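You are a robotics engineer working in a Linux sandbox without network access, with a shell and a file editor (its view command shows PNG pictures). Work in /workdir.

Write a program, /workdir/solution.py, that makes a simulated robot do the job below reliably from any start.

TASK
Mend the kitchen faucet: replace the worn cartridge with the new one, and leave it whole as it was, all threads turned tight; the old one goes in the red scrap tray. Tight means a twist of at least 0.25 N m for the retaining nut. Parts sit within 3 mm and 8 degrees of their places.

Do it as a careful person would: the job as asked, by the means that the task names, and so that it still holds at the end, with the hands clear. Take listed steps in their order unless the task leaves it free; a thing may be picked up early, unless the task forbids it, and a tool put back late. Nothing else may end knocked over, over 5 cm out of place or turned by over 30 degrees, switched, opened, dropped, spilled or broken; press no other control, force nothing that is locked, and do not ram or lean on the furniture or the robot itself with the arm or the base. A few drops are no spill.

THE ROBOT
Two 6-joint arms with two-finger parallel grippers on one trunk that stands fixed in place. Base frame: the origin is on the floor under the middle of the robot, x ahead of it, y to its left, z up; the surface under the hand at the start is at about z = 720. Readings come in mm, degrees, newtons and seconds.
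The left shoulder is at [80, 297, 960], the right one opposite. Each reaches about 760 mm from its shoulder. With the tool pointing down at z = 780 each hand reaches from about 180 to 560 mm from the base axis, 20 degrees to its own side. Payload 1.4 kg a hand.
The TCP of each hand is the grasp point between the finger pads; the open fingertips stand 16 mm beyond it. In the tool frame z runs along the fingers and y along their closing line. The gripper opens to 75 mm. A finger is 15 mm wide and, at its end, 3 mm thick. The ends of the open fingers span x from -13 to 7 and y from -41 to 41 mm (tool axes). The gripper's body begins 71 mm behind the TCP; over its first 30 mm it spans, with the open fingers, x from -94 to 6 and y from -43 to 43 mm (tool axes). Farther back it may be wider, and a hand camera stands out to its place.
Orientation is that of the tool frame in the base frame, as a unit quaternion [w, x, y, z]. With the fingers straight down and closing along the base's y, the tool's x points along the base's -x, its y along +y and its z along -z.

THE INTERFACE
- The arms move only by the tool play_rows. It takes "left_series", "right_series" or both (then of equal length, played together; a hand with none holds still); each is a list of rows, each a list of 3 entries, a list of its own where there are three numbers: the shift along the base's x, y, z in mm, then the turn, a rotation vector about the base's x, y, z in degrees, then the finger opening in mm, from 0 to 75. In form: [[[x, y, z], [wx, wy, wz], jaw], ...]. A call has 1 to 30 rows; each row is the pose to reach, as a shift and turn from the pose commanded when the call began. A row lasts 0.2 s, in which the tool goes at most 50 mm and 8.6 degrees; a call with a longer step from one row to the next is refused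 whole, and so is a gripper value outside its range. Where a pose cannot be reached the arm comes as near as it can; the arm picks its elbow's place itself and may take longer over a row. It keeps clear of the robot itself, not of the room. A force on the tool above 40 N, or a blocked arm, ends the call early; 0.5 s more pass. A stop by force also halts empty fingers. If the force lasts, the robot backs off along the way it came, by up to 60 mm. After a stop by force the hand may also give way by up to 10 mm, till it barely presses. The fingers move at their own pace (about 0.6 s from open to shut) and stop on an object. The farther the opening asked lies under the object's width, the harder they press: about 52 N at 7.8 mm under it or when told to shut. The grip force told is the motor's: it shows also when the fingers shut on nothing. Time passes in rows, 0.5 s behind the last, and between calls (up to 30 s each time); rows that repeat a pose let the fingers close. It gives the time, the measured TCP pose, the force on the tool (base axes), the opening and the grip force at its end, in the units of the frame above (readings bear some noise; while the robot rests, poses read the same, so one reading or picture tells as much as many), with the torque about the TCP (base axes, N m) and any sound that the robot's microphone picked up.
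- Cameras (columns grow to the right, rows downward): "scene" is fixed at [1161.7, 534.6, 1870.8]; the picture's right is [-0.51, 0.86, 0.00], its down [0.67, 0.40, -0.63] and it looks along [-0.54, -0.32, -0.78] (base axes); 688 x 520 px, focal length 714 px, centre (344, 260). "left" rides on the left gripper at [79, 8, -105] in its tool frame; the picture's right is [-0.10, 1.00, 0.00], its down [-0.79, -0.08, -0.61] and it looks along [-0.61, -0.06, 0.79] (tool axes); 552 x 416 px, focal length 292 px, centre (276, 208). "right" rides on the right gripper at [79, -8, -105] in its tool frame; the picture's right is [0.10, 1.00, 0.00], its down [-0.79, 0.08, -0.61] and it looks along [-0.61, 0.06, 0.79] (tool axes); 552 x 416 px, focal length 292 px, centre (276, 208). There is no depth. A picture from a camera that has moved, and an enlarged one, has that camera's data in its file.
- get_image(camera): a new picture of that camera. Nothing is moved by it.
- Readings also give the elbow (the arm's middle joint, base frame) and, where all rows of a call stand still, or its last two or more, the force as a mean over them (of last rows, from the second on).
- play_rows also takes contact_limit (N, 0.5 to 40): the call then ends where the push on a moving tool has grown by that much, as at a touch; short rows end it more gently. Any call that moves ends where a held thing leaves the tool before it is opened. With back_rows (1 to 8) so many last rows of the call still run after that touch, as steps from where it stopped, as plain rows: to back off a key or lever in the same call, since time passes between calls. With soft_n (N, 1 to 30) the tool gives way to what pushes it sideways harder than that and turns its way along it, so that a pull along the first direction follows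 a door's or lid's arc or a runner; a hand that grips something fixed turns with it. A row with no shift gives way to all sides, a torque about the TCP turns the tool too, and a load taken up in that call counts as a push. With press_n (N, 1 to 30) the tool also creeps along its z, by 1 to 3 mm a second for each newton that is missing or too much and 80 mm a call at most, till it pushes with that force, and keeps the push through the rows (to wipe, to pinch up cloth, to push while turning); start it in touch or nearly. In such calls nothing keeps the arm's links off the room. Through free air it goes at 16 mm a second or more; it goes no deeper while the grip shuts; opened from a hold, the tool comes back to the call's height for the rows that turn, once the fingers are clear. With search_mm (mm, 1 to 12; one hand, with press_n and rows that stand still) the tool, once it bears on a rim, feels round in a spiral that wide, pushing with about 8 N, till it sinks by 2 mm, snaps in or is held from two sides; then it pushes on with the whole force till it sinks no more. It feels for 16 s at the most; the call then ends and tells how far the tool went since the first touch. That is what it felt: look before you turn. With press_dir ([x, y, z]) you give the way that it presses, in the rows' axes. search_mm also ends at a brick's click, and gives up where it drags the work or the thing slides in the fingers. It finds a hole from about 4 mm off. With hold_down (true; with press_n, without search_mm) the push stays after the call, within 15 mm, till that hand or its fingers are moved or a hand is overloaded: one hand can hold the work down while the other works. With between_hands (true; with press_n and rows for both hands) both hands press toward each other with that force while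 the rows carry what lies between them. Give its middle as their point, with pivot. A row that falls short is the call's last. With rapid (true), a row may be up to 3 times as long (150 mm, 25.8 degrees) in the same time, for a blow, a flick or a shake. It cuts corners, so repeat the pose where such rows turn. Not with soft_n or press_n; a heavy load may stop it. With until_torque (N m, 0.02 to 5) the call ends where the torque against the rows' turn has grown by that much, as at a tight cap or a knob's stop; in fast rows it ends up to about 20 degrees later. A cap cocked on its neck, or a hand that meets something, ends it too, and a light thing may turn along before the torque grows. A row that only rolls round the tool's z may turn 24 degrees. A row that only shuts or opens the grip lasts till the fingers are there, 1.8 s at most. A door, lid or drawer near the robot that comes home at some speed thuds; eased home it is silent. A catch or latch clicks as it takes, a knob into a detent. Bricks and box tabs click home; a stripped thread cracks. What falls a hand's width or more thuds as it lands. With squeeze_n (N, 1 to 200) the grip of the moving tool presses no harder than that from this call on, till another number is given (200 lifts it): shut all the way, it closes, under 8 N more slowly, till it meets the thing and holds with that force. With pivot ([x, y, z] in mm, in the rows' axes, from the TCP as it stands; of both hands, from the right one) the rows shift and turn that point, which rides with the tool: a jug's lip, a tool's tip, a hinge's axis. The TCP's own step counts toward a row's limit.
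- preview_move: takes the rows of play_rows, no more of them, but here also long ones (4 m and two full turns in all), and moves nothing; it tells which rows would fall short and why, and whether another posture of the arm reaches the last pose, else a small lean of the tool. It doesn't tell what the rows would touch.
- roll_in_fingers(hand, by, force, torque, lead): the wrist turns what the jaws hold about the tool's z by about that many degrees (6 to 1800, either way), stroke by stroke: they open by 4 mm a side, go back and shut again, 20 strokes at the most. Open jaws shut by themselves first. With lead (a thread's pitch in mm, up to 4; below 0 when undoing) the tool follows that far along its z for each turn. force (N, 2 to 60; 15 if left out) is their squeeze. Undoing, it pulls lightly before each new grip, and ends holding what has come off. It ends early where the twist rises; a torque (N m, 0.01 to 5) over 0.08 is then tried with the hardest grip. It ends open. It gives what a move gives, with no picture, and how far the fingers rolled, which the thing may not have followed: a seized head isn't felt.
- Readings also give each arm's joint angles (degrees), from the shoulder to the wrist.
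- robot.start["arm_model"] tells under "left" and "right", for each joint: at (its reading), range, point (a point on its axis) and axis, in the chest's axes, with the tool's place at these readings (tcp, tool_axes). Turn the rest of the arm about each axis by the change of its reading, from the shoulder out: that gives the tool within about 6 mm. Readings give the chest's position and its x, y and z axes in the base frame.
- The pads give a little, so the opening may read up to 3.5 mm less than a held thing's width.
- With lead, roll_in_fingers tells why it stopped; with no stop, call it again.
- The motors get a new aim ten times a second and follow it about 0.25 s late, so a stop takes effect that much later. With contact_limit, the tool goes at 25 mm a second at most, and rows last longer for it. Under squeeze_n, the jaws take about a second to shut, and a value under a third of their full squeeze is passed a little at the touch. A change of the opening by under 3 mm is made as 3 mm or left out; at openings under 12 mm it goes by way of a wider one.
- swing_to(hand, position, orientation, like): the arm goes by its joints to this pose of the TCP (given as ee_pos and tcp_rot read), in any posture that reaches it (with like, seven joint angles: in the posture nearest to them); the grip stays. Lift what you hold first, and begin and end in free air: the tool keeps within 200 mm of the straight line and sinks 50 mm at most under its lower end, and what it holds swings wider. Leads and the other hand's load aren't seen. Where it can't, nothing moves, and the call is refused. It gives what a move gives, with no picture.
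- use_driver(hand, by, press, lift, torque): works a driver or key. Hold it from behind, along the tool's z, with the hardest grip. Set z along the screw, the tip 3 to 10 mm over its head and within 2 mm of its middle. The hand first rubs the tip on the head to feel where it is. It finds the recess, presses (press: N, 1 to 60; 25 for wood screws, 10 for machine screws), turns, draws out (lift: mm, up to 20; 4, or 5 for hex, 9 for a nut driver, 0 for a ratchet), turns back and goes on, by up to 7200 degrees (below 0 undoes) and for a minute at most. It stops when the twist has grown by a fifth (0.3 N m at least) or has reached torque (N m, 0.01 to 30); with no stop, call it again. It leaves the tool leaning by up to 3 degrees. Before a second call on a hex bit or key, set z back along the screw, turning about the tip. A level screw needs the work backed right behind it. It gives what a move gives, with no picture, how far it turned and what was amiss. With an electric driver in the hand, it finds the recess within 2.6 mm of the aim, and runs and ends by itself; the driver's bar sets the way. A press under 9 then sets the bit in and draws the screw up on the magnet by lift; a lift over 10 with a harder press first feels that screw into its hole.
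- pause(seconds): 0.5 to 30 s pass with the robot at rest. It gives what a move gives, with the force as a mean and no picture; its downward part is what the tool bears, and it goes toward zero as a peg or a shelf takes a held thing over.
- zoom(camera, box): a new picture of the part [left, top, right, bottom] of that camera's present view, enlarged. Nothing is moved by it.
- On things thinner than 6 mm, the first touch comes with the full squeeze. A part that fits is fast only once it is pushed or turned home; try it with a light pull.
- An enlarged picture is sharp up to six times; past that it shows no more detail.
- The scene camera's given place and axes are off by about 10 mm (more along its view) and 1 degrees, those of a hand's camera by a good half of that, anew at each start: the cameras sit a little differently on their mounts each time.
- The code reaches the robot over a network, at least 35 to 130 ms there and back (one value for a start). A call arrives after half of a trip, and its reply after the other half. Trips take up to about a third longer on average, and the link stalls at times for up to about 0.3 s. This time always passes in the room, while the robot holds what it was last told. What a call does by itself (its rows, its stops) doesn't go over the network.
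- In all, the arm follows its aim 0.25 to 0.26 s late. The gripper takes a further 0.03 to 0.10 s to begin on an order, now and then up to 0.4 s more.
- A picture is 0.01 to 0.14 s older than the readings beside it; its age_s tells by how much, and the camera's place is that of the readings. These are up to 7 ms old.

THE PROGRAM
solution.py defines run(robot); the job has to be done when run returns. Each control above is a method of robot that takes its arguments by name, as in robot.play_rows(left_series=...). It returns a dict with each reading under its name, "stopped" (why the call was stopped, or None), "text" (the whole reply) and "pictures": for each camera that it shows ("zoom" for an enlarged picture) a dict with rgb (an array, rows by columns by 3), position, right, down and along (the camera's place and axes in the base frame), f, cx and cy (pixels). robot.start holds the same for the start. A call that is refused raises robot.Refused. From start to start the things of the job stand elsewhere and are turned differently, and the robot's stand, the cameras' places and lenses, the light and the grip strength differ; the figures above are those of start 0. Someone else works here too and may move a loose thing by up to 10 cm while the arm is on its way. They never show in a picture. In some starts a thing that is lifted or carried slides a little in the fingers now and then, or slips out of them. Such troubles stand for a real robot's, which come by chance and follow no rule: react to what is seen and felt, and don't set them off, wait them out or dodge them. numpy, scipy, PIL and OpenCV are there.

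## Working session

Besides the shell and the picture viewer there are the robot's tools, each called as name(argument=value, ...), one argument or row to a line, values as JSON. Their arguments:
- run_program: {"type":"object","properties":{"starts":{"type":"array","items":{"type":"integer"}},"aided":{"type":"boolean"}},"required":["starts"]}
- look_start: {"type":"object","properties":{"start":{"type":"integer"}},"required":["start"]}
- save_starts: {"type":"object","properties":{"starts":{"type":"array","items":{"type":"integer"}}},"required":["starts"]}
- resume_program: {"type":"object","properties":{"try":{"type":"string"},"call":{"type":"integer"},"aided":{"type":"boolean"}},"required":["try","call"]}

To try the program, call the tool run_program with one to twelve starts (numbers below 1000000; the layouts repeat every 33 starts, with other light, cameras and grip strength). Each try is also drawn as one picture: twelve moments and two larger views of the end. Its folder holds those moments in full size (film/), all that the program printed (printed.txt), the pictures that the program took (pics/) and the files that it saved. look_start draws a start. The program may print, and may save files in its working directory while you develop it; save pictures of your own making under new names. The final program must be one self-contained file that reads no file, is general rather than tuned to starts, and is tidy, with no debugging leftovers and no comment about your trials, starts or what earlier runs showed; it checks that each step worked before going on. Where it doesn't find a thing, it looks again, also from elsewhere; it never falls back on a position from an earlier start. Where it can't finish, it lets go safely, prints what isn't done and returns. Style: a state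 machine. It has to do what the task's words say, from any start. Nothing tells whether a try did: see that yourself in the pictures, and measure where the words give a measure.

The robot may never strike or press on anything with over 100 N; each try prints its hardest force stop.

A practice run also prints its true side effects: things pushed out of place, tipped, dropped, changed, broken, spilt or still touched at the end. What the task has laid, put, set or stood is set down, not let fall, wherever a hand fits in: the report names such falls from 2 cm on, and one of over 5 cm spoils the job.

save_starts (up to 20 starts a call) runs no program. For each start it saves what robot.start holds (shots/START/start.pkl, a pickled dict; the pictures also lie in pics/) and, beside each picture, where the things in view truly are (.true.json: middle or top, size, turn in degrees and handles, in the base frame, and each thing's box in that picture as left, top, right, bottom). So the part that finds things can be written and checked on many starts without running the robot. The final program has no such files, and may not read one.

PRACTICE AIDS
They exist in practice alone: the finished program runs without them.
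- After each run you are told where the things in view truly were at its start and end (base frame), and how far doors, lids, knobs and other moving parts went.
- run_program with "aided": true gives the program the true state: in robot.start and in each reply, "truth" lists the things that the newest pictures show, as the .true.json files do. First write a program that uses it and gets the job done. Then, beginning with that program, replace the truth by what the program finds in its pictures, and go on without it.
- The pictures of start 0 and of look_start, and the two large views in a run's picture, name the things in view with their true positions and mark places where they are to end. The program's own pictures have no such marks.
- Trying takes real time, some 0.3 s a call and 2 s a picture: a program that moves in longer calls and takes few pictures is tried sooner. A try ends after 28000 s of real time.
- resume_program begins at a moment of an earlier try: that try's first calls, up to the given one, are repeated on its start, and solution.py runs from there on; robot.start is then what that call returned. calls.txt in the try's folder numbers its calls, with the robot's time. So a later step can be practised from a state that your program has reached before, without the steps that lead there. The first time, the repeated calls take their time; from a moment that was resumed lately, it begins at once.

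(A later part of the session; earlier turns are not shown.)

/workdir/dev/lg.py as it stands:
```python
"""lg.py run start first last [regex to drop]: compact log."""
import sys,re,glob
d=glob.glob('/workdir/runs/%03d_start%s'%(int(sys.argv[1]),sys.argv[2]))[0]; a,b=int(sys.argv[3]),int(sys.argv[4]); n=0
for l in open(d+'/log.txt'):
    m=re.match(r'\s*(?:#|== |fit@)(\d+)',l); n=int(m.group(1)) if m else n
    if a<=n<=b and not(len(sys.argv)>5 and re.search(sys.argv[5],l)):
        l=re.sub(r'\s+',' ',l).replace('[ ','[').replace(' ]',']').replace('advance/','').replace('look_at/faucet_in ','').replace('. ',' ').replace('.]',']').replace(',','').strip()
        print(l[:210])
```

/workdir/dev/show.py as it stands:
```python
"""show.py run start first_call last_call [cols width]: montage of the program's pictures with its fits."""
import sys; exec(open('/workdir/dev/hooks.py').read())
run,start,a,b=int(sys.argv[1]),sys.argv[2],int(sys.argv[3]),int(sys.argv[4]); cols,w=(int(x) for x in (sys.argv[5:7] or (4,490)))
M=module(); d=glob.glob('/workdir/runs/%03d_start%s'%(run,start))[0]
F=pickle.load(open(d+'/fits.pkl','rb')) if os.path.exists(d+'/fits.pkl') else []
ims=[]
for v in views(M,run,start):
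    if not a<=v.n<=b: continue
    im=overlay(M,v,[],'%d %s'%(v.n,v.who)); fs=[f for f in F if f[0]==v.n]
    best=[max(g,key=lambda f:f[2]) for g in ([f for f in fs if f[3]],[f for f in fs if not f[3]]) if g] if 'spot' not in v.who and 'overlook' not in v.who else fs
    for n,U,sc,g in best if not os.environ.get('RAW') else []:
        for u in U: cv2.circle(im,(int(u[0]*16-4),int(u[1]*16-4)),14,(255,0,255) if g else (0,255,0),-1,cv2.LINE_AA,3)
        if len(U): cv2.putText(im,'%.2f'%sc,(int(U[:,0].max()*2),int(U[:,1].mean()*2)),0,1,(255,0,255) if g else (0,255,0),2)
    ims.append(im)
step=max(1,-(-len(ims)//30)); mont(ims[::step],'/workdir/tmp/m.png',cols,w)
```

```bash
cd /workdir; python dev/lg.py 27 0 198 222 | cut -c1-190; echo; python dev/lg.py 27 18 208 220 | cut -c1-190
```

```text
#198 388s take p [-3.2 0.2 117.7] [-20.1 15.8 -0.1] e [-0.7 -0.7 0.5] F [-0.7 0.4 0.8] Mz 0.01 gap 44.2
fit@199 group [0.25 -1.09 0.86] [-0.2 -0.1 -0.1] score 0.76 n 309
fit@199 take/see [1.01 -0.59 58.6] [88.7 0.2 -0.1] score 0.60 n 224
fit@199 see/cartridge_turn [0.4 -0.41 59.1] [88.6 0.2 -0] score 0.60 n 229
#200 390s take/settle p [-2 0 114.2] [-20.7 16.1 -0.2] e [-0.2 -0.7 -0.3] F [-0.1 -0.5 -0.4] Mz 0.01 gap 44.2
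#201 392s grip/grip p [-1.6 0.3 114.5] [-21 16.2 0] e [0.2 -0.4 0] F [0.2 0.6 -0.8] Mz 0.02 gap 23.0
== 201 LIFT worn cartridge [cpu 47]
#202 395s lift p [-2.4 0.9 155.3] [-21.1 16 -0] e [-0.6 0.2 -0.3] F [-0.4 0.2 -1.1] Mz 0.06 gap 22.9
fit@203 group [1.59 -1.9 1.2] [-0.1 -0.3 -0.2] score 0.79 n 343
fit@203 lift/see_held [-1.63 0.76 99.69] [88.4 -0.3 0.2] score 0.62 n 229
== 203 SCRAP worn cartridge [cpu 48]
#204 398s scrap p [-150.4 -152.7 112.8] [-61.8 16.6 0.1] e [-0.2 -0.4 1.3] F [-0.2 0.4 0.0] Mz 0.02 gap 23.0
fit@205 scrap/see [-149.27 -155.66 -2.94] [177.3 0.7 0] score 0.76 n 96
#206 400s scrap p [-151.3 -153.2 107.6] [-62 15.9 -0] e [-0.9 0.5 1] F [-0.9 0.1 -0.4] Mz -0.01 gap 23.0
fit@207 set_down/see_held [-150.99 -155.05 52.21] [47 -0.3 0.3] score 0.65 n 229
#208 402s scrap/set_down p [-151.6 -152.5 65.1] [-61.8 16.1 0.1] e [-1.1 0.9 0.3] F [-0.7 0.9 -1.0] Mz 0.01 gap 23.0
#209 406s set_down/press p [-151.3 -153 60.4] [-61.8 16.3 0.2] e [-0.7 0.3 -4.4] F [-1.0 0.6 4.8] Mz -0.02 gap 23.0
#210 410s set_down/press p [-151.2 -153 60.4] [-61.8 16.3 0.2] e [-0.7 0.4 3] F [0.0 -0.7 4.1] Mz 0.0 gap 23.0
#211 413s set_down/press p [-151.2 -153.1 60.4] [-61.8 16.3 0.2] e [-0.7 0.3 3] F [-0.1 0.0 3.3] Mz 0.01 gap 23.0
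!! TROUBLE Trouble('something is under the worn cartridge')
== 211 RECOVER worn cartridge [cpu 48]
== 211 LIFT worn cartridge [cpu 48]
#212 415s lift p [-150.4 -152.9 80.5] [-61.7 16.2 -0] e [0.2 0.4 -1.8] F [0.5 -0.8 -1.7] Mz -0.02 gap 23.0
fit@213 lift/see_held [-149.92 -155.27 25.25] [47.2 -0.1 0.1] score 0.65 n 229
== 213 SCRAP worn cartridge [cpu 49]
#214 418s scrap p [-149 -151.6 115.5] [-61.8 16.6 0.3] e [2 1.7 3.8] F [-0.9 1.4 -0.3] Mz 0.05 gap 23.0
fit@215 scrap/see [-148.71 -155.87 -2.79] [177.4 1.1 0.1] score 0.83 n 90
#216 419s scrap p [-149.6 -153 108.5] [-62 16.4 0.4] e [0.9 0.5 1.8] F [-0.1 -1.3 -0.4] Mz 0.04 gap 22.9
fit@217 set_down/see_held [-148.72 -155.04 53.16] [47 -0.3 -0.3] score 0.65 n 228
#218 422s scrap/set_down p [-151.6 -152.7 66.9] [-61.9 16.9 0.8] e [-1.2 0.8 2.2] F [-0.5 -0.5 -0.4] Mz 0.0 gap 23.0
#219 425s set_down/press p [-152.1 -151.9 60.7] [-61.8 16.8 0.7] e [-1.6 1.5 -4] F [-0.9 0.9 2.8] Mz -0.02 gap 23.0
#220 429s set_down/press p [-152 -152 60.7] [-61.8 16.8 0.7] e [-1.6 1.5 3.1] F [-0.6 1.9 2.5] Mz 0.0 gap 23.0
#221 433s set_down/press p [-152 -152.1 60.7] [-61.8 16.8 0.7] e [-1.6 1.4 3.1] F [-0.9 1.3 3.5] Mz -0.02 gap 22.9
!! TROUBLE Trouble('something is under the worn cartridge')
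== 221 RECOVER worn cartridge [cpu 49]
== 221 LIFT worn cartridge [cpu 49]
#222 434s lift p [-151.3 -152.6 81.8] [-61.9 16.8 0.7] e [-0.9 0.7 -0.9] F [0.4 0.3 -1.4] Mz -0.02 gap 22.9

#208 392s grip/grip p [-0.8 0.4 113.9] [-22.7 16.4 -0] e [1.1 -0.4 -1.2] F [-0.1 -0.8 1.3] Mz 0.0 gap 23.0
== 208 LIFT worn cartridge [cpu 52]
#209 394s lift p [-1.9 0.8 150.5] [-22.7 15.9 -0] e [0 0 -4.3] F [0.6 0.1 -1.5] Mz 0.01 gap 23.0
fit@210 group [1.3 -1.97 1.2] [-0.1 -0.2 -0] score 0.75 n 341
fit@210 lift/see_held [-1.28 0.37 95.26] [87 0 0.3] score 0.61 n 226
== 210 SCRAP worn cartridge [cpu 53]
#211 398s scrap p [-150.3 -152.3 110.8] [-62.6 16.2 0.1] e [-0.1 -0.3 -0] F [-0.3 0.8 0.2] Mz 0.01 gap 23.0
fit@212 scrap/see [-150.59 -154.37 -2.43] [177.6 0.6 -0.2] score 0.81 n 78
#213 399s scrap p [-152 -152.1 105.1] [-62.7 16.1 0.2] e [-0.4 0.4 -0.8] F [0.4 1.5 0.1] Mz -0.01 gap 23.0
fit@214 set_down/see_held [-151.44 -154.16 50.35] [47 -0.2 0.1] score 0.68 n 225
#215 402s scrap/set_down p [-149.8 -152.1 63.9] [-62.6 16.1 0.2] e [1.8 0.2 0.1] F [-0.3 0.5 0.5] Mz 0.04 gap 23.0
#216 406s set_down/press p [-150.1 -152.8 60.2] [-62.7 16.3 0.1] e [1.5 -0.5 -3.6] F [0.6 -0.4 3.2] Mz -0.03 gap 23.0
#217 409s set_down/press p [-150 -152.8 60] [-62.7 16.3 0.1] e [1.6 -0.6 2.9] F [-0.4 0.7 3.0] Mz 0.01 gap 23.0
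#218 413s set_down/press p [-150 -152.8 60] [-62.7 16.3 0.1] e [1.6 -0.6 3.1] F [0.1 0.6 3.6] Mz 0.0 gap 23.0
!! TROUBLE Trouble('something is under the worn cartridge')
== 218 RECOVER worn cartridge [cpu 53]
== 218 LIFT worn cartridge [cpu 53]
#219 414s lift p [-149.2 -152.2 79.4] [-62.7 16.1 0.1] e [2.3 0.2 -2.6] F [0.2 -1.2 -0.9] Mz 0.0 gap 23.0
fit@220 lift/see_held [-148.41 -154.32 25.34] [47.2 -0.1 0.1] score 0.68 n 225
== 220 SCRAP worn cartridge [cpu 53]
```

View /workdir/runs/027_start2/film.png

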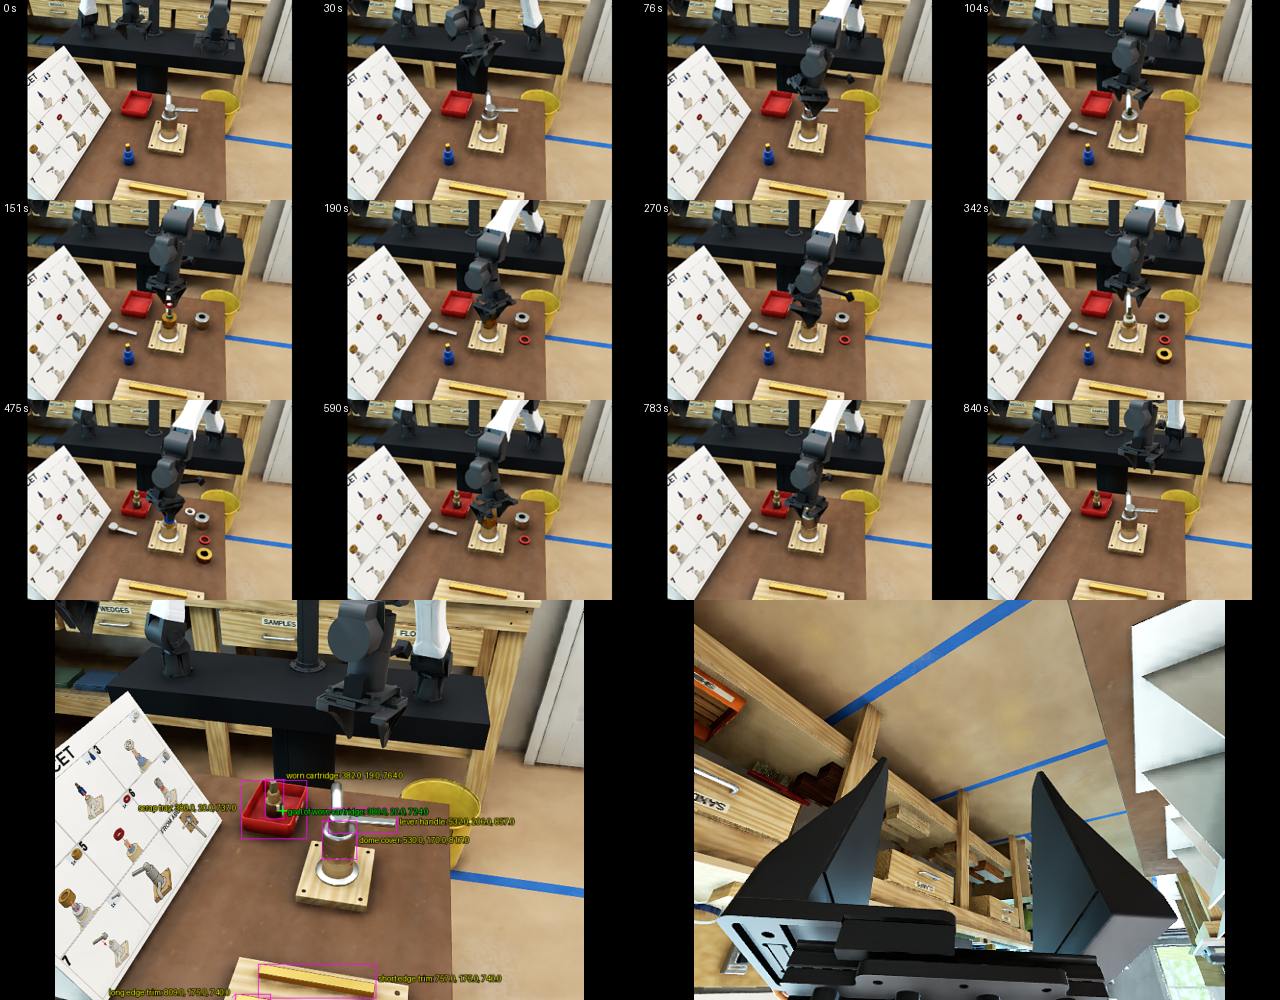

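```bash
cd /workdir; python dev/lg.py 27 14 222 252 'group' | cut -c1-190; echo; python dev/lg.py 27 13 225 256 group| cut -c1-250
```

```text
fit@222 take/see [195.88 -173.63 -0.91] [157.2 0.3 0.2] score 0.74 n 299
#223 409s take p [188.4 -167.9 57.1] [-32.8 45.1 -0.1] e [0.3 0.6 2.7] F [-2.7 0.6 1.3] Mz -0.03 gap 43.8
fit@224 take/see [196.82 -175.11 -1.16] [157.2 0.3 0.1] score 0.65 n 271
#225 410s take/settle p [191.1 -171 55.2] [-33 45.1 -0.1] e [0.3 0.2 3.2] F [-2.6 1.5 0.8] Mz -0.04 gap 43.8
#226 411s take/settle p [189.7 -171.9 52.7] [-33.1 44.7 0] e [-1.1 -0.7 0.7] F [-2.8 2.4 0.8] Mz 0.0 gap 43.8
#227 412s take/settle p [190.9 -171.8 52.4] [-32.9 44.3 0.1] e [0.1 -0.6 0.4] F [-0.1 1.3 0.2] Mz 0.01 gap 43.8
#228 413s grip/grip p [191.5 -170.6 52.5] [-32.6 44.4 -0.1] e [0.7 0.6 0.5] F [1.3 -1.1 2.8] Mz -0.02 gap 22.8
== 228 LIFT new cartridge [cpu 52]
#229 415s lift p [189.4 -169 69.8] [-32.5 43.5 -0.2] e [-1.4 2.1 -7.3] F [-0.2 0.0 -0.7] Mz 0.01 gap 22.8
fit@230 lift/see_held [194.18 -172.91 16.04] [157.4 -1 0] score 0.68 n 220
== 230 MOUNT new cartridge [cpu 53]
== 230 PUT_ASIDE new cartridge [cpu 53]
#231 421s put_aside p [-208.2 -102.8 94.3] [-99.4 43.9 -0.1] e [-1.6 1.8 -2.2] F [-0.7 -0.2 1.0] Mz -0.01 gap 22.8
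fit@233 set_down/see_held [-210.39 -108.97 40.57] [90.5 -0.6 0.1] score 0.65 n 219
#234 424s put_aside/set_down p [-206.7 -103.1 58.8] [-99.8 44 0.2] e [-0.1 1.3 -0.8] F [-0.5 0.4 0.6] Mz 0.02 gap 22.8
#235 428s set_down/press p [-206 -106.6 58.2] [-100.5 45.1 0.6] e [0.5 -2.1 -1.4] F [0.0 0.8 4.6] Mz 0.0 gap 22.8
#236 431s set_down/press p [-206 -106.7 58.2] [-100.5 45.1 0.6] e [0.6 -2.4 3] F [-0.6 1.1 4.3] Mz 0.01 gap 22.8
#237 435s set_down/press p [-206 -106.8 58.2] [-100.5 45.1 0.6] e [0.6 -2.5 3] F [0.7 0.9 4.0] Mz 0.04 gap 22.8
!! TROUBLE Trouble('something is under the new cartridge')
== 237 RECOVER new cartridge [cpu 54]
== 237 LIFT new cartridge [cpu 54]
#238 436s lift p [-207.7 -103.9 78.8] [-99.9 44.3 -0.3] e [-1.2 0.4 -1.4] F [-0.4 0.0 -1.3] Mz -0.02 gap 22.8
fit@239 lift/see_held [-210.43 -110.81 25.43] [90 -0.3 0.5] score 0.63 n 218
== 239 MOUNT new cartridge [cpu 54]
== 239 PUT_ASIDE new cartridge [cpu 54]
#240 440s put_aside p [-207.1 -100.9 98.5] [-99.6 43.9 -0.3] e [-0.5 3.1 2.1] F [-0.2 -0.1 0.0] Mz 0.01 gap 22.5
!! TROUBLE Trouble('something is in the place meant for the new cartridge')
== 241 RECOVER new cartridge [cpu 55]
== 241 LIFT new cartridge [cpu 55]
#242 442s lift p [-205.9 -102.9 121.6] [-99.8 44 -0.1] e [0.9 -0.1 -0.7] F [0.2 -0.6 -1.5] Mz 0.03 gap 22.5
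fit@243 lift/see_held [-208.15 -109.32 68.27] [90.2 -0.4 0.3] score 0.64 n 217
== 243 MOUNT new cartridge [cpu 55]
== 243 PUT_ASIDE new cartridge [cpu 55]
#244 445s put_aside p [-147.3 -104.2 95.2] [-80.3 44.2 0.2] e [-2 0.4 -1.3] F [-0.5 -0.6 0.4] Mz 0.02 gap 22.5
fit@246 set_down/see_held [-147.1 -110.45 41.75] [110.1 -0.7 -0.1] score 0.50 n 181
fit@246 set_down/see_held [-147.07 -110.13 41.71] [110.2 -1.1 -0.2] score 0.51 n 182
fit@246 set_down/see_held [-147.08 -110.26 41.72] [110.2 -1 -0.2] score 0.50 n 181
#247 449s put_aside/set_down p [-146.4 -103.9 59] [-80.2 44.7 -0.1] e [-1.1 0.4 -0.5] F [0.5 -1.0 0.9] Mz -0.05 gap 22.5
#248 452s set_down/press p [-142.6 -110.4 57.8] [-81.4 46.6 0.9] e [2.5 -5.8 -1.8] F [-0.4 2.2 9.1] Mz 0.04 gap 22.5
#249 456s set_down/press p [-143.4 -110.3 58.5] [-81.2 46.5 0.6] e [1.9 -5.9 3.8] F [0.5 0.4 -0.8] Mz 0.0 gap 22.5
#250 459s set_down/press p [-142.2 -112.3 58.4] [-81.7 47.2 1.1] e [3.1 -7.8 2.9] F [0.7 -0.7 1.1] Mz 0.04 gap 22.5
!! TROUBLE Trouble('something is under the new cartridge')
== 250 RECOVER new cartridge [cpu 57]
== 250 LIFT new cartridge [cpu 57]
#251 461s lift p [-147 -105.4 76.1] [-80.3 45 -0.6] e [-1.9 -0.7 -4.5] F [-0.7 -0.4 -0.4] Mz -0.01 gap 22.5
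fit@252 lift/see_held [-146.95 -112.82 24.38] [109.5 0.1 0.5] score 0.39 n 42
fit@252 lift/see_held [-144.89 -115.46 24.74] [109.9 3.3 1.3] score 0.38 n 50
fit@252 lift/see_held [-144.76 -115.53 24.74] [109.8 3.4 1.3] score 0.38 n 50
== 252 MOUNT new cartridge [cpu 57]
== 252 PUT_ASIDE new cartridge [cpu 58]

#225 402s release/let_go p [-19.6 -140 59.6] [-24.9 20.6 1.1] e [-0.1 -1.2 1.1] F [1.1 -1.8 2.5] Mz 0.0 gap 22.8
#226 404s let_go/grip p [-19.3 -139.8 59.4] [-24.9 20.6 1.1] e [0.2 -1 0.9] F [-1.3 2.0 0.3] Mz 0.03 gap 43.9
#227 405s release p [-28 -135.9 111.9] [-25.2 20.7 1] e [2.3 -0.9 -1.6] F [2.3 -1.1 -0.6] Mz -0.02 gap 43.9
== 227 CHECK worn cartridge [cpu 50]
fit@228 find/see [-17.64 -142.71 5.26] [94.6 0.4 -0.2] score 0.83 n 290
fit@228 see/cartridge_turn [-17.7 -142.73 5.34] [94.5 0.4 -0.2] score 0.83 n 290
== 228 NEXT_STEP worn cartridge [cpu 51]
== 228 TAKE new cartridge [cpu 51]
#229 409s take p [95.9 -153.7 100.9] [-28.8 48 -0.5] e [-0.3 -0.4 0.2] F [-2.1 2.7 0.8] Mz 0.01 gap 43.9
fit@230 take/see [121.47 -168.74 1.38] [-80 -0.4 -0] score 0.71 n 268
#231 412s take p [115.3 -165.4 58.7] [-29.2 48.9 -0.7] e [2.3 -2 2.8] F [-2.7 0.8 -0.3] Mz -0.03 gap 43.9
fit@232 take/see [122.29 -166.86 2.08] [-79.9 -0.6 0.2] score 0.67 n 196
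#233 413s take/settle p [118 -164.4 57.1] [-29.2 48.9 -0.7] e [2.5 -1.7 2.5] F [-1.5 2.2 0.5] Mz -0.01 gap 43.9
#234 414s take/settle p [113 -160.7 48.7] [-29.3 47.8 -0.5] e [-2.5 2 -6] F [2.8 -1.3 -0.7] Mz 0.03 gap 43.9
#235 415s take/settle p [115.4 -162.3 52.7] [-29.7 48.7 -0.3] e [-0.1 0.3 -1.9] F [2.3 -1.1 -0.7] Mz 0.02 gap 43.9
#236 416s take/settle p [116.7 -163.6 57.8] [-29.7 49 -0.3] e [1.2 -0.9 3.2] F [-0.6 1.0 -0.1] Mz 0.02 gap 43.9
#237 418s grip/grip p [116.8 -163.4 57.7] [-29.7 49 -0.3] e [1.3 -0.7 3.1] F [-0.2 0.2 0.3] Mz -0.03 gap 22.4
== 237 LIFT new cartridge [cpu 51]
#238 419s lift p [115.5 -163.6 79.2] [-29.7 48.6 -0.4] e [0.2 -0.9 -0.4] F [-0.1 0.2 -0.2] Mz 0.02 gap 22.4
fit@239 lift/see_held [121.03 -167.15 23.85] [-80.3 0.1 -0.6] score 0.68 n 184
== 239 MOUNT new cartridge [cpu 52]
== 239 PUT_ASIDE new cartridge [cpu 52]
#240 427s put_aside p [140.3 151.8 101.2] [58.5 48.6 2.1] e [-0 -2 3] F [4.7 -0.4 0.5] Mz 0.0 gap 22.4
!! TROUBLE Trouble('something is in the place meant for the new cartridge')
== 241 RECOVER new cartridge [cpu 53]
== 241 LIFT new cartridge [cpu 53]
#242 429s lift p [140.1 152 118.7] [59.1 48.9 1.2] e [-0.2 -1 -5.6] F [3.4 -2.4 -0.2] Mz -0.02 gap 22.4
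fit@243 lift/see_held [143.79 158.52 63.37] [9.7 0.2 0.8] score 0.71 n 193
== 243 MOUNT new cartridge [cpu 53]
== 243 PUT_ASIDE new cartridge [cpu 53]
#244 431s put_aside p [104 163.2 118.7] [47.8 45.4 16.3] e [220.8 87.9 20.2] F [-0.7 1.7 -2.3] Mz -0.02 gap 22.4 left hand out of reach approached as far as the arm can: row 3 (row 3: joint 4 at its end (1 is a
!! TROUBLE Trouble('the arm cannot get where it should')
== 244 RECOVER new cartridge [cpu 54]
== 244 LIFT new cartridge [cpu 54]
#245 432s lift p [103.4 162.2 117.2] [47.2 45.3 16.8] e [215.7 95.8 0.7] F [-0.2 0.8 -1.9] Mz 0.02 gap 22.4 left hand out of reach approached as far as the arm can: row 1 (row 1: joint 4 at its end (1 is at the
!! TROUBLE Trouble('the arm cannot get where it should')
== 245 RECOVER new cartridge [cpu 54]
== 245 LIFT new cartridge [cpu 54]
#246 433s lift p [104.2 159.6 120.3] [47.6 45.8 16] e [212.6 101.6 -14.3] F [0.9 0.1 0.5] Mz 0.01 gap 22.4 left hand out of reach approached as far as the arm can: row 1 (row 1: joint 4 at its end (1 is at the 
!! TROUBLE Trouble('the arm cannot get where it should')
== 246 RECOVER new cartridge [cpu 54]
== 246 LIFT new cartridge [cpu 54]
#247 433s lift p [102.7 159.7 117.1] [47.4 45.7 16.7] e [207.6 110 -35.7] F [-0.2 1.1 -1.4] Mz 0.0 gap 22.4 left hand out of reach approached as far as the arm can: row 1 (row 1: joint 4 at its end (1 is at the
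!! TROUBLE Trouble('the arm cannot get where it should')
== 247 RECOVER new cartridge [cpu 54]
== 247 LIFT new cartridge [cpu 54]
#248 434s lift p [102 158.4 116.5] [47.1 45.7 16.9] e [203.8 116.5 -54.6] F [1.3 0.0 -0.3] Mz 0.0 gap 22.8 left hand out of reach approached as far as the arm can: row 1 (row 1: joint 4 at its end (1 is at the 
!! TROUBLE Trouble('the arm cannot get where it should')
== 248 RECOVER new cartridge [cpu 54]
== 248 LIFT new cartridge [cpu 54]
#249 435s lift p [103.8 156.9 119.5] [47.8 46 15.8] e [203.3 122.5 -69.9] F [0.8 -1.3 1.1] Mz -0.01 gap 22.8 left hand out of reach approached as far as the arm can: row 1 (row 1: joint 4 at its end (1 is at th
!! TROUBLE Trouble('the arm cannot get where it should')
== 249 RECOVER new cartridge [cpu 54]
== 249 LIFT new cartridge [cpu 54]
#250 436s lift p [100.7 156.3 115.5] [47.1 46.3 17.2] e [198.1 129.2 -92.3] F [-0.6 -0.1 -1.2] Mz -0.01 gap 22.4 left hand out of reach approached as far as the arm can: row 1 (row 1: joint 4 at its end (1 is a
!! TROUBLE Trouble('the arm cannot get where it should')
== 250 RECOVER new cartridge [cpu 54]
== 250 LIFT new cartridge [cpu 54]
#251 436s lift p [102.4 154.4 118] [47.8 46.5 16.1] e [198.6 134.3 -108.1] F [0.7 -0.3 -0.1] Mz 0.02 gap 22.4 left hand out of reach approached as far as the arm can: row 1 (row 1: joint 4 at its end (1 is at t
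!! TROUBLE Trouble('the arm cannot get where it should')
== 251 RECOVER new cartridge [cpu 54]
== 251 LIFT new cartridge [cpu 54]
#252 437s lift p [99 154 114.5] [46.9 46.4 17.6] e [194.4 140.6 -130] F [0.1 0.6 -0.9] Mz 0.01 gap 22.4 left hand out of reach approached as far as the arm can: row 1 (row 1: joint 4 at its end (1 is at the sho
!! TROUBLE Trouble('the arm cannot get where it should')
== 252 GIVE_UP new cartridge [cpu 54]
#253 439s give_up/put_aside p [97.5 152.6 112.2] [46.8 46.8 17.9] e [214.1 77.3 13.7] F [0.7 1.1 -1.3] Mz -0.01 gap 22.4 left hand out of reach approached as far as the arm can: row 1 (row 1: joint 4 at its end
#254 439s give_up p [98.5 148.5 109.7] [47.1 47.6 17.4] e [211.1 81.5 76.7] F [1.4 -0.1 0.0] Mz -0.02 gap 22.8 left hand out of reach approached as far as the arm can: row 1 (row 1: joint 4 at its end (1 is at 
#255 441s give_up/grip p [98.4 148.3 109.6] [46.8 47.8 17.6] e [211 81.3 76.6] F [-0.7 -0.7 0.3] Mz -0.04 gap 42.5 heard: thud
#256 442s give_up p [97.2 148.9 109.4] [46.4 47.7 18.3] e [203.5 90 -37] F [0.0 0.3 -0.7] Mz 0.03 gap 42.5 left hand out of reach approached as far as the arm can: row 1 (row 1: joint 4 at its end (1 is at the 
```

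```bash
cd /workdir; python dev/lg.py 27 11 205 228 'group' | cut -c1-260; grep -h "^#213 " runs/027_start11/log.txt | cut -c1-700;  grep -h "^#244 " runs/027_start13/log.txt | cut -c1-700; echo; python dev/lg.py 27 6 213 254 group| cut -c1-210
```

```text
fit@205 lift/see_held [1.4 -2.11 153.11] [90.1 1.3 -0.2] score 0.78 n 157
== 205 PUT_ASIDE nylon ring [cpu 47]
#206 394s put_aside p [-229.3 -14.5 63.5] [-9.8 20.2 -0.4] e [-0.9 0.5 0.4] F [0.1 -1.2 0.8] Mz 0.02 gap 37.6
fit@208 set_down/see_held [-225.02 -15.63 44.87] [110.2 -0 0.1] score 0.76 n 158
#209 397s put_aside/set_down p [-228.5 -15.6 26.9] [-9.8 20.2 -0.3] e [-0.2 -0.6 1] F [-0.8 0.3 0.4] Mz -0.01 gap 37.6
#210 401s set_down/press p [-228.1 -16 18.6] [-9.8 20.2 -0.3] e [0.2 -1 -7.1] F [-1.5 0.2 5.0] Mz 0.03 gap 37.9
== 210 RELEASE nylon ring [cpu 49]
#211 401s release/let_go p [-228.7 -16.4 19.6] [-9.9 20.2 -0.4] e [-0.4 -1.4 1] F [-0.1 -0.3 -1.2] Mz -0.03 gap 37.6
#212 403s let_go/grip p [-228.6 -16.2 19.7] [-9.9 20.3 0] e [-0.3 -1.2 1.1] F [0.8 -0.5 -0.9] Mz 0.01 gap 58.6
#213 404s release p [-233.6 -15.7 46.4] [-10.3 20.3 -0] e [5.5 -2.8 -26.9] F [-0.1 0.5 -0.1] Mz -0.04 gap 58.6 left hand out of reach approached as far as the arm can: row 3 (row 3: the arm would meet the robot
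!! TROUBLE Trouble('the arm cannot get where it should')
== 213 RECOVER nylon ring [cpu 49]
#214 406s recover/grip p [-233.6 -15.8 46.5] [-10.3 20.3 -0] e [5.5 -2.9 -26.8] F [1.1 0.0 -0.6] Mz 0.02 gap 58.6
#215 406s recover p [-233.5 -15.8 46.5] [-10.3 20.4 -0.2] e [16.1 -5.9 -80.7] F [0.1 0.3 0.4] Mz -0.02 gap 58.6 left hand out of reach approached as far as the arm can: row 1 (row 1: the arm would meet the robo
!! TROUBLE Trouble('the arm cannot get where it should')
== 215 RECOVER nylon ring [cpu 49]
#216 408s recover/grip p [-233.5 -15.9 46.6] [-10.3 20.4 -0.2] e [16.1 -6 -80.6] F [0.5 0.2 -0.8] Mz -0.02 gap 58.6
#217 409s recover p [-233.5 -15.9 46.6] [-10.3 20.4 -0.2] e [26.4 -10.7 -133.9] F [0.2 0.6 0.0] Mz 0.0 gap 58.6 left hand out of reach approached as far as the arm can: row 1 (row 1: the arm would meet the robo
!! TROUBLE Trouble('the arm cannot get where it should')
== 217 RECOVER nylon ring [cpu 49]
#218 410s recover/grip p [-233.5 -16 46.6] [-10.3 20.4 -0.2] e [26.4 -10.8 -133.9] F [0.0 -0.4 -0.4] Mz -0.02 gap 58.6
#219 411s recover p [-233.5 -16 46.7] [-10.3 20.4 -0.2] e [36.4 -17.1 -186.6] F [0.4 -1.0 -1.0] Mz 0.03 gap 58.6 left hand out of reach approached as far as the arm can: row 1 (row 1: the arm would meet the rob
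!! TROUBLE Trouble('the arm cannot get where it should')
== 219 RECOVER nylon ring [cpu 49]
#220 412s recover/grip p [-233.5 -16 46.7] [-10.3 20.4 -0.2] e [36.4 -17.1 -186.6] F [0.0 -0.8 -0.3] Mz -0.02 gap 58.6
#221 413s recover p [-233.5 -16 46.7] [-10.3 20.4 -0.2] e [46 -25 -239] F [0.5 -0.4 -0.4] Mz -0.01 gap 58.6 left hand out of reach approached as far as the arm can: row 1 (row 1: the arm would meet the robot's 
!! TROUBLE Trouble('the arm cannot get where it should')
== 221 RECOVER nylon ring [cpu 49]
#222 415s recover/grip p [-233.5 -16.1 46.8] [-10.3 20.4 -0.2] e [46 -25.1 -238.9] F [0.1 0.8 0.4] Mz -0.01 gap 58.6
#223 416s recover p [-233.4 -16.1 46.8] [-10.3 20.4 -0.2] e [55.5 -34.6 -291] F [1.0 -0.9 0.1] Mz -0.01 gap 58.6 left hand out of reach approached as far as the arm can: row 1 (row 1: the arm would meet the rob
!! TROUBLE Trouble('the arm cannot get where it should')
== 223 RECOVER nylon ring [cpu 49]
#224 417s recover/grip p [-233.4 -16.1 46.8] [-10.3 20.4 -0.2] e [55.5 -34.6 -291] F [-0.1 0.2 -0.2] Mz 0.0 gap 58.6
!! TROUBLE Trouble('a place is out of reach')
== 224 RECOVER nylon ring [cpu 49]
#225 418s recover/grip p [-233.4 -16.1 46.9] [-10.3 20.4 -0.2] e [55.5 -34.6 -290.9] F [-0.6 0.5 -1.4] Mz -0.02 gap 58.6
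!! TROUBLE Trouble('a place is out of reach')
== 225 RECOVER nylon ring [cpu 49]
#226 420s recover/grip p [-233.4 -16.1 46.9] [-10.3 20.4 -0.2] e [55.5 -34.6 -290.9] F [0.8 -0.1 0.2] Mz 0.0 gap 58.6
!! TROUBLE Trouble('a place is out of reach')
== 226 RECOVER nylon ring [cpu 49]
#227 421s recover/grip p [-233.4 -16.2 46.9] [-10.3 20.4 -0.2] e [55.5 -34.7 -290.9] F [0.7 0.8 -1.2] Mz -0.04 gap 58.6
!! TROUBLE Trouble('a place is out of reach')
== 227 GIVE_UP nylon ring [cpu 49]
#228 423s give_up/grip p [-233.4 -15.2 46.6] [-10 20.3 -0.2] e [55.5 -33.7 -291.2] F [0.7 0.6 -0.7] Mz 0.01 gap 74.7
#213 404s advance/release p [-233.6  -15.7   46.4] [-10.3  20.3  -0. ] e [  5.5  -2.8 -26.9] F [-0.1, 0.5, -0.1] Mz -0.04 gap 58.6 left hand out of reach, approached as far as the arm can: row 3 (row 3: the arm would meet the robot's body; short by 14.0 mm and 0.0 degrees)
#244 431s advance/put_aside p [104.  163.2 118.7] [47.8 45.4 16.3] e [220.8  87.9  20.2] F [-0.7, 1.7, -2.3] Mz -0.02 gap 22.4 left hand out of reach, approached as far as the arm can: row 3 (row 3: joint 4 at its end (1 is at the shoulder); short by 5.0 mm and 1.0 degrees)

#213 409s release/let_go p [-150.5 -153.1 60.5] [-62.5 12.7 -0] e [0.3 -0.8 1.1] F [-0.3 0.0 -0.5] Mz 0.01 gap 22.6
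#214 410s let_go/grip p [-149.6 -153.3 61.8] [-62.4 12.7 -0.2] e [1.3 -1 2.4] F [-1.0 1.1 -0.8] Mz 0.02 gap 43.5
#215 412s release p [-153.8 -145.9 116.8] [-62.1 12.4 -0.3] e [0.4 0 1] F [0.5 -0.7 0.0] Mz 0.02 gap 43.5
== 215 CHECK worn cartridge [cpu 52]
fit@216 find/see [-148.66 -153.31 6.15] [38.1 0.7 -0.5] score 0.80 n 289
fit@216 see/cartridge_turn [-148.69 -153.28 6.26] [38.2 0.8 -0.5] score 0.80 n 289
== 216 NEXT_STEP worn cartridge [cpu 53]
== 216 TAKE new cartridge [cpu 53]
#217 417s take p [117.1 -110.7 105] [3.9 35.6 -0.3] e [0.6 -2.8 -0.6] F [2.1 -1.2 -0.2] Mz -0.01 gap 43.5
fit@218 take/see [141.06 -102.26 -0.18] [-174.1 0.1 0.1] score 0.81 n 307
fit@218 see/cartridge_turn [141.11 -102.23 -0.23] [-173.9 0 0] score 0.81 n 306
#219 421s take p [135.3 -103.4 60.2] [6.4 36.6 -0.5] e [1.7 -0.4 4.1] F [-2.8 1.0 -0.3] Mz 0.0 gap 43.5
fit@220 take/see [141.31 -102.77 -2.04] [-174 -0 0.1] score 0.74 n 283
#221 422s take/settle p [136.7 -104.1 56.7] [6.4 36.6 -0.5] e [0.9 -0.8 4.9] F [-2.6 1.9 0.3] Mz -0.02 gap 43.5
#222 423s take/settle p [136.8 -103.9 54] [6.1 36 0] e [1.1 -0.6 2] F [-4.1 0.7 0.8] Mz -0.01 gap 43.5
#223 424s take/settle p [132.9 -102.2 47.1] [5.8 35.2 0.5] e [-2.6 1.1 -5.2] F [3.1 -0.8 -0.4] Mz -0.01 gap 43.5
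#224 425s take/settle p [134.8 -103.4 50.1] [5.9 35.8 0.2] e [-0.9 -0.1 -2] F [1.6 -0.8 0.2] Mz 0.02 gap 43.5
#225 427s grip/grip p [138.4 -104.3 55.9] [6.4 36.6 -0.5] e [2.7 -1 4.1] F [1.2 -1.1 0.7] Mz 0.03 gap 0.0
!! TROUBLE Trouble('the fingers have not got the new cartridge')
== 225 RECOVER new cartridge [cpu 54]
#226 429s recover/grip p [137.3 -103.9 54.5] [6.4 36.5 -0.5] e [1.6 -0.6 2.7] F [-0.8 1.1 0.9] Mz 0.0 gap 43.6
#227 430s recover p [116.7 -105.9 101] [5.7 35.8 -0.2] e [-0.2 -0.7 -2] F [3.8 -1.7 -0.6] Mz -0.02 gap 43.6
== 227 CHECK new cartridge [cpu 54]
fit@228 find/see [142.77 -104.06 -1.72] [-173.6 0 0.1] score 0.19 n 305
#229 433s find/overlook p [7.6 -55.9 212.4] [-16.6 20.3 -0.3] e [0.9 0.7 -1.3] F [2.0 -1.3 -0.1] Mz 0.0 gap 43.6
fit@231 find/see [150.91 -93.39 -0.98] [-174.3 -0.1 0.1] score 0.13 n 301
#232 435s spotted/overlook p [37.8 -55.6 199.8] [-16.1 29.5 -0.1] e [-1.7 0 -1.3] F [1.7 -1.1 -0.5] Mz 0.05 gap 43.6
fit@234 spotted/identify [185.05 -99.5 -0.54] [7.3 0.1 -0.1] score 0.79 n 259
fit@234 spotted/identify [184.51 -99.36 0.03] [9.6 0 -0.2] score 0.80 n 263
fit@234 spotted/identify [182.7 -116.47 20.89] [5.1 89.9 -69] score 0.33 n 199
fit@234 spotted/identify [182.78 -116.21 20.91] [62.2 89.8 -13.1] score 0.34 n 220
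fit@234 spotted/identify [176.83 -114.79 18.5] [-19.3 82.8 -94.6] score 0.36 n 207
fit@235 spotted/see [184.29 -99.41 0.25] [9.7 -0 -0.2] score 0.82 n 263
fit@235 see/cartridge_turn [184.23 -99.4 0.31] [9.7 -0.1 -0.2] score 0.82 n 263
== 235 TAKE new cartridge [cpu 59]
#236 442s take p [154.8 -94 105] [-10.6 44.3 -0.5] e [-0.7 -0.1 3.6] F [-1.1 0.4 0.6] Mz 0.01 gap 43.6
fit@237 take/see [183.34 -102.54 -2.39] [-168.2 0.1 0.1] score 0.76 n 300
#238 445s take p [175.5 -102.9 56.3] [-8.2 44.9 -0.2] e [1.1 -1.7 3.5] F [-2.7 1.1 0.4] Mz -0.06 gap 43.6
fit@239 take/see [186.18 -100.44 -3.11] [-167.7 -0.1 0.1] score 0.65 n 270
#240 447s take/settle p [180.7 -100.5 51.7] [-8.1 44.5 0] e [1.3 -1.1 1.7] F [-3.6 1.0 1.0] Mz -0.02 gap 43.6
#241 448s take/settle p [179.2 -99.5 50.1] [-7.5 44 -0.3] e [-0.2 -0.1 0] F [-3.3 0.4 1.0] Mz -0.01 gap 43.6
#242 449s grip/grip p [179.6 -99.9 49.5] [-7.4 44.1 -0.2] e [0.2 -0.5 -0.6] F [1.3 -0.8 -0.4] Mz -0.01 gap 23.0
== 242 LIFT new cartridge [cpu 60]
#243 451s lift p [179.6 -100.3 74] [-7.4 44 -0.2] e [0 -0.9 -1.1] F [-2.6 0.8 -1.3] Mz -0.01 gap 23.0
fit@244 lift/see_held [188.87 -101.68 22.04] [-167.5 -0.4 -0.1] score 0.66 n 223
== 244 MOUNT new cartridge [cpu 60]
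== 244 PUT_ASIDE new cartridge [cpu 60]
#245 454s put_aside p [105.6 -76 67.2] [-9.8 23.9 3] e [42.8 23.9 -22.5] F [0.2 0.5 -1.3] Mz 0.0 gap 23.0 stops so far: 1 the hardest at 40 N stopped in row 8 (left hand): the force on the tool passed i
!! TROUBLE Trouble('the hand met something on its way')
== 245 RECOVER new cartridge [cpu 61]
== 245 LIFT new cartridge [cpu 61]
#246 455s lift p [107.8 -75.8 66.1] [-9.9 24.6 3.6] e [2.9 -0.1 -25.8] F [0.8 0.3 -1.1] Mz 0.03 gap 23.0 stops so far: 2 the hardest at 40 N stopped in row 3 (left hand): the force on the tool passed i
fit@247 lift/see_held [96.02 -71.2 15.49] [-165.7 -21 -12] score 0.67 n 243
== 247 MOUNT new cartridge [cpu 61]
== 247 PUT_ASIDE new cartridge [cpu 61]
#248 458s put_aside p [83.4 -67.7 104.3] [-10.2 20.2 4.2] e [21.1 63.6 14.4] F [3.0 -1.2 -1.2] Mz -0.02 gap 23.0 stops so far: 3 the hardest at 40 N stopped in row 4 (left hand): the force on the tool passed i
!! TROUBLE Trouble('the hand met something on its way')
== 248 RECOVER new cartridge [cpu 62]
== 248 LIFT new cartridge [cpu 62]
#249 459s lift p [65.4 -62.4 92.8] [-10.3 15.3 4.6] e [-16.5 5 -37.9] F [1.7 -1.4 -2.1] Mz -0.02 gap 23.0 stops so far: 4 the hardest at 40 N stopped in row 4 (left hand): the force on the tool passed i
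fit@250 lift/see_held [46.97 -55.86 45.27] [-163.6 -29.3 -17.3] score 0.73 n 243
== 250 MOUNT new cartridge [cpu 62]
== 250 PUT_ASIDE new cartridge [cpu 62]
#251 462s put_aside p [46.4 -58.6 121.3] [-10.5 12.2 4.9] e [-15.6 106.3 27.7] F [-0.3 -0.2 -2.1] Mz 0.02 gap 23.0 stops so far: 5 the hardest at 40 N stopped in row 4 (left hand): the force on the tool passed 
!! TROUBLE Trouble('the hand met something on its way')
== 251 RECOVER new cartridge [cpu 63]
== 251 LIFT new cartridge [cpu 63]
!! TROUBLE Trouble('a place is out of reach')
== 251 RECOVER new cartridge [cpu 63]
== 251 LIFT new cartridge [cpu 63]
!! TROUBLE Trouble('a place is out of reach')
== 251 RECOVER new cartridge [cpu 63]
== 251 LIFT new cartridge [cpu 63]
!! TROUBLE Trouble('a place is out of reach')
== 251 RECOVER new cartridge [cpu 63]
== 251 LIFT new cartridge [cpu 63]
!! TROUBLE Trouble('a place is out of reach')
== 251 RECOVER new cartridge [cpu 63]
== 251 LIFT new cartridge [cpu 63]
!! TROUBLE Trouble('a place is out of reach')
== 251 RECOVER new cartridge [cpu 63]
== 251 LIFT new cartridge [cpu 63]
!! TROUBLE Trouble('a place is out of reach')
== 251 GIVE_UP new cartridge [cpu 63]
#252 464s give_up/put_aside p [36.2 -54.9 136.7] [-10.5 11 5] e [-25.9 110.1 42.5] F [1.4 0.4 -1.0] Mz 0.01 gap 23.0 stops so far: 6 the hardest at 40 N stopped in row 3 (left hand): the force on the tool passe
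#253 468s give_up p [36 -54.7 72] [-10.5 11 5] e [-0 0.1 26.2] F [-3.5 1.7 0.0] Mz 0.0 gap 23.0 stops so far: 6 the hardest at 40 N stopped in row 17 (left hand): the force on the tool changed
#254 469s give_up/grip p [35.3 -53.7 71.1] [-10.4 10.7 5] e [-0.7 1 -1] F [2.1 0.3 -0.6] Mz 0.0 gap 43.0 stops so far: 6 the hardest at 40 N
```

```bash
cd /workdir; grep -h "^#24[5-9] " runs/027_start6/log.txt | cut -c1-600; grep -E "^ *24[3-6]" runs/027_start6/calls.txt | cut -c1-1500; python dev/show.py 27 6 239 251 3 500
```

```text
#245 454s advance/put_aside p [105.6 -76.   67.2] [-9.8 23.9  3. ] e [ 42.8  23.9 -22.5] F [0.2, 0.5, -1.3] Mz 0.0 gap 23.0 stops so far: 1, the hardest at 40 N stopped in row 8 (left hand): the force on the tool passed i
#246 455s advance/lift p [107.8 -75.8  66.1] [-9.9 24.6  3.6] e [  2.9  -0.1 -25.8] F [0.8, 0.3, -1.1] Mz 0.03 gap 23.0 stops so far: 2, the hardest at 40 N stopped in row 3 (left hand): the force on the tool passed i
#248 458s advance/put_aside p [ 83.4 -67.7 104.3] [-10.2  20.2   4.2] e [21.1 63.6 14.4] F [3.0, -1.2, -1.2] Mz -0.02 gap 23.0 stops so far: 3, the hardest at 40 N stopped in row 4 (left hand): the force on the tool passed i
#249 459s advance/lift p [ 65.4 -62.4  92.8] [-10.3  15.3   4.6] e [-16.5   5.  -37.9] F [1.7, -1.4, -2.1] Mz -0.02 gap 23.0 stops so far: 4, the hardest at 40 N stopped in row 4 (left hand): the force on the tool passed i
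243 450.8 s play_rows
244 450.8 s zoom
245 454.2 s play_rows
246 455.4 s play_rows
```

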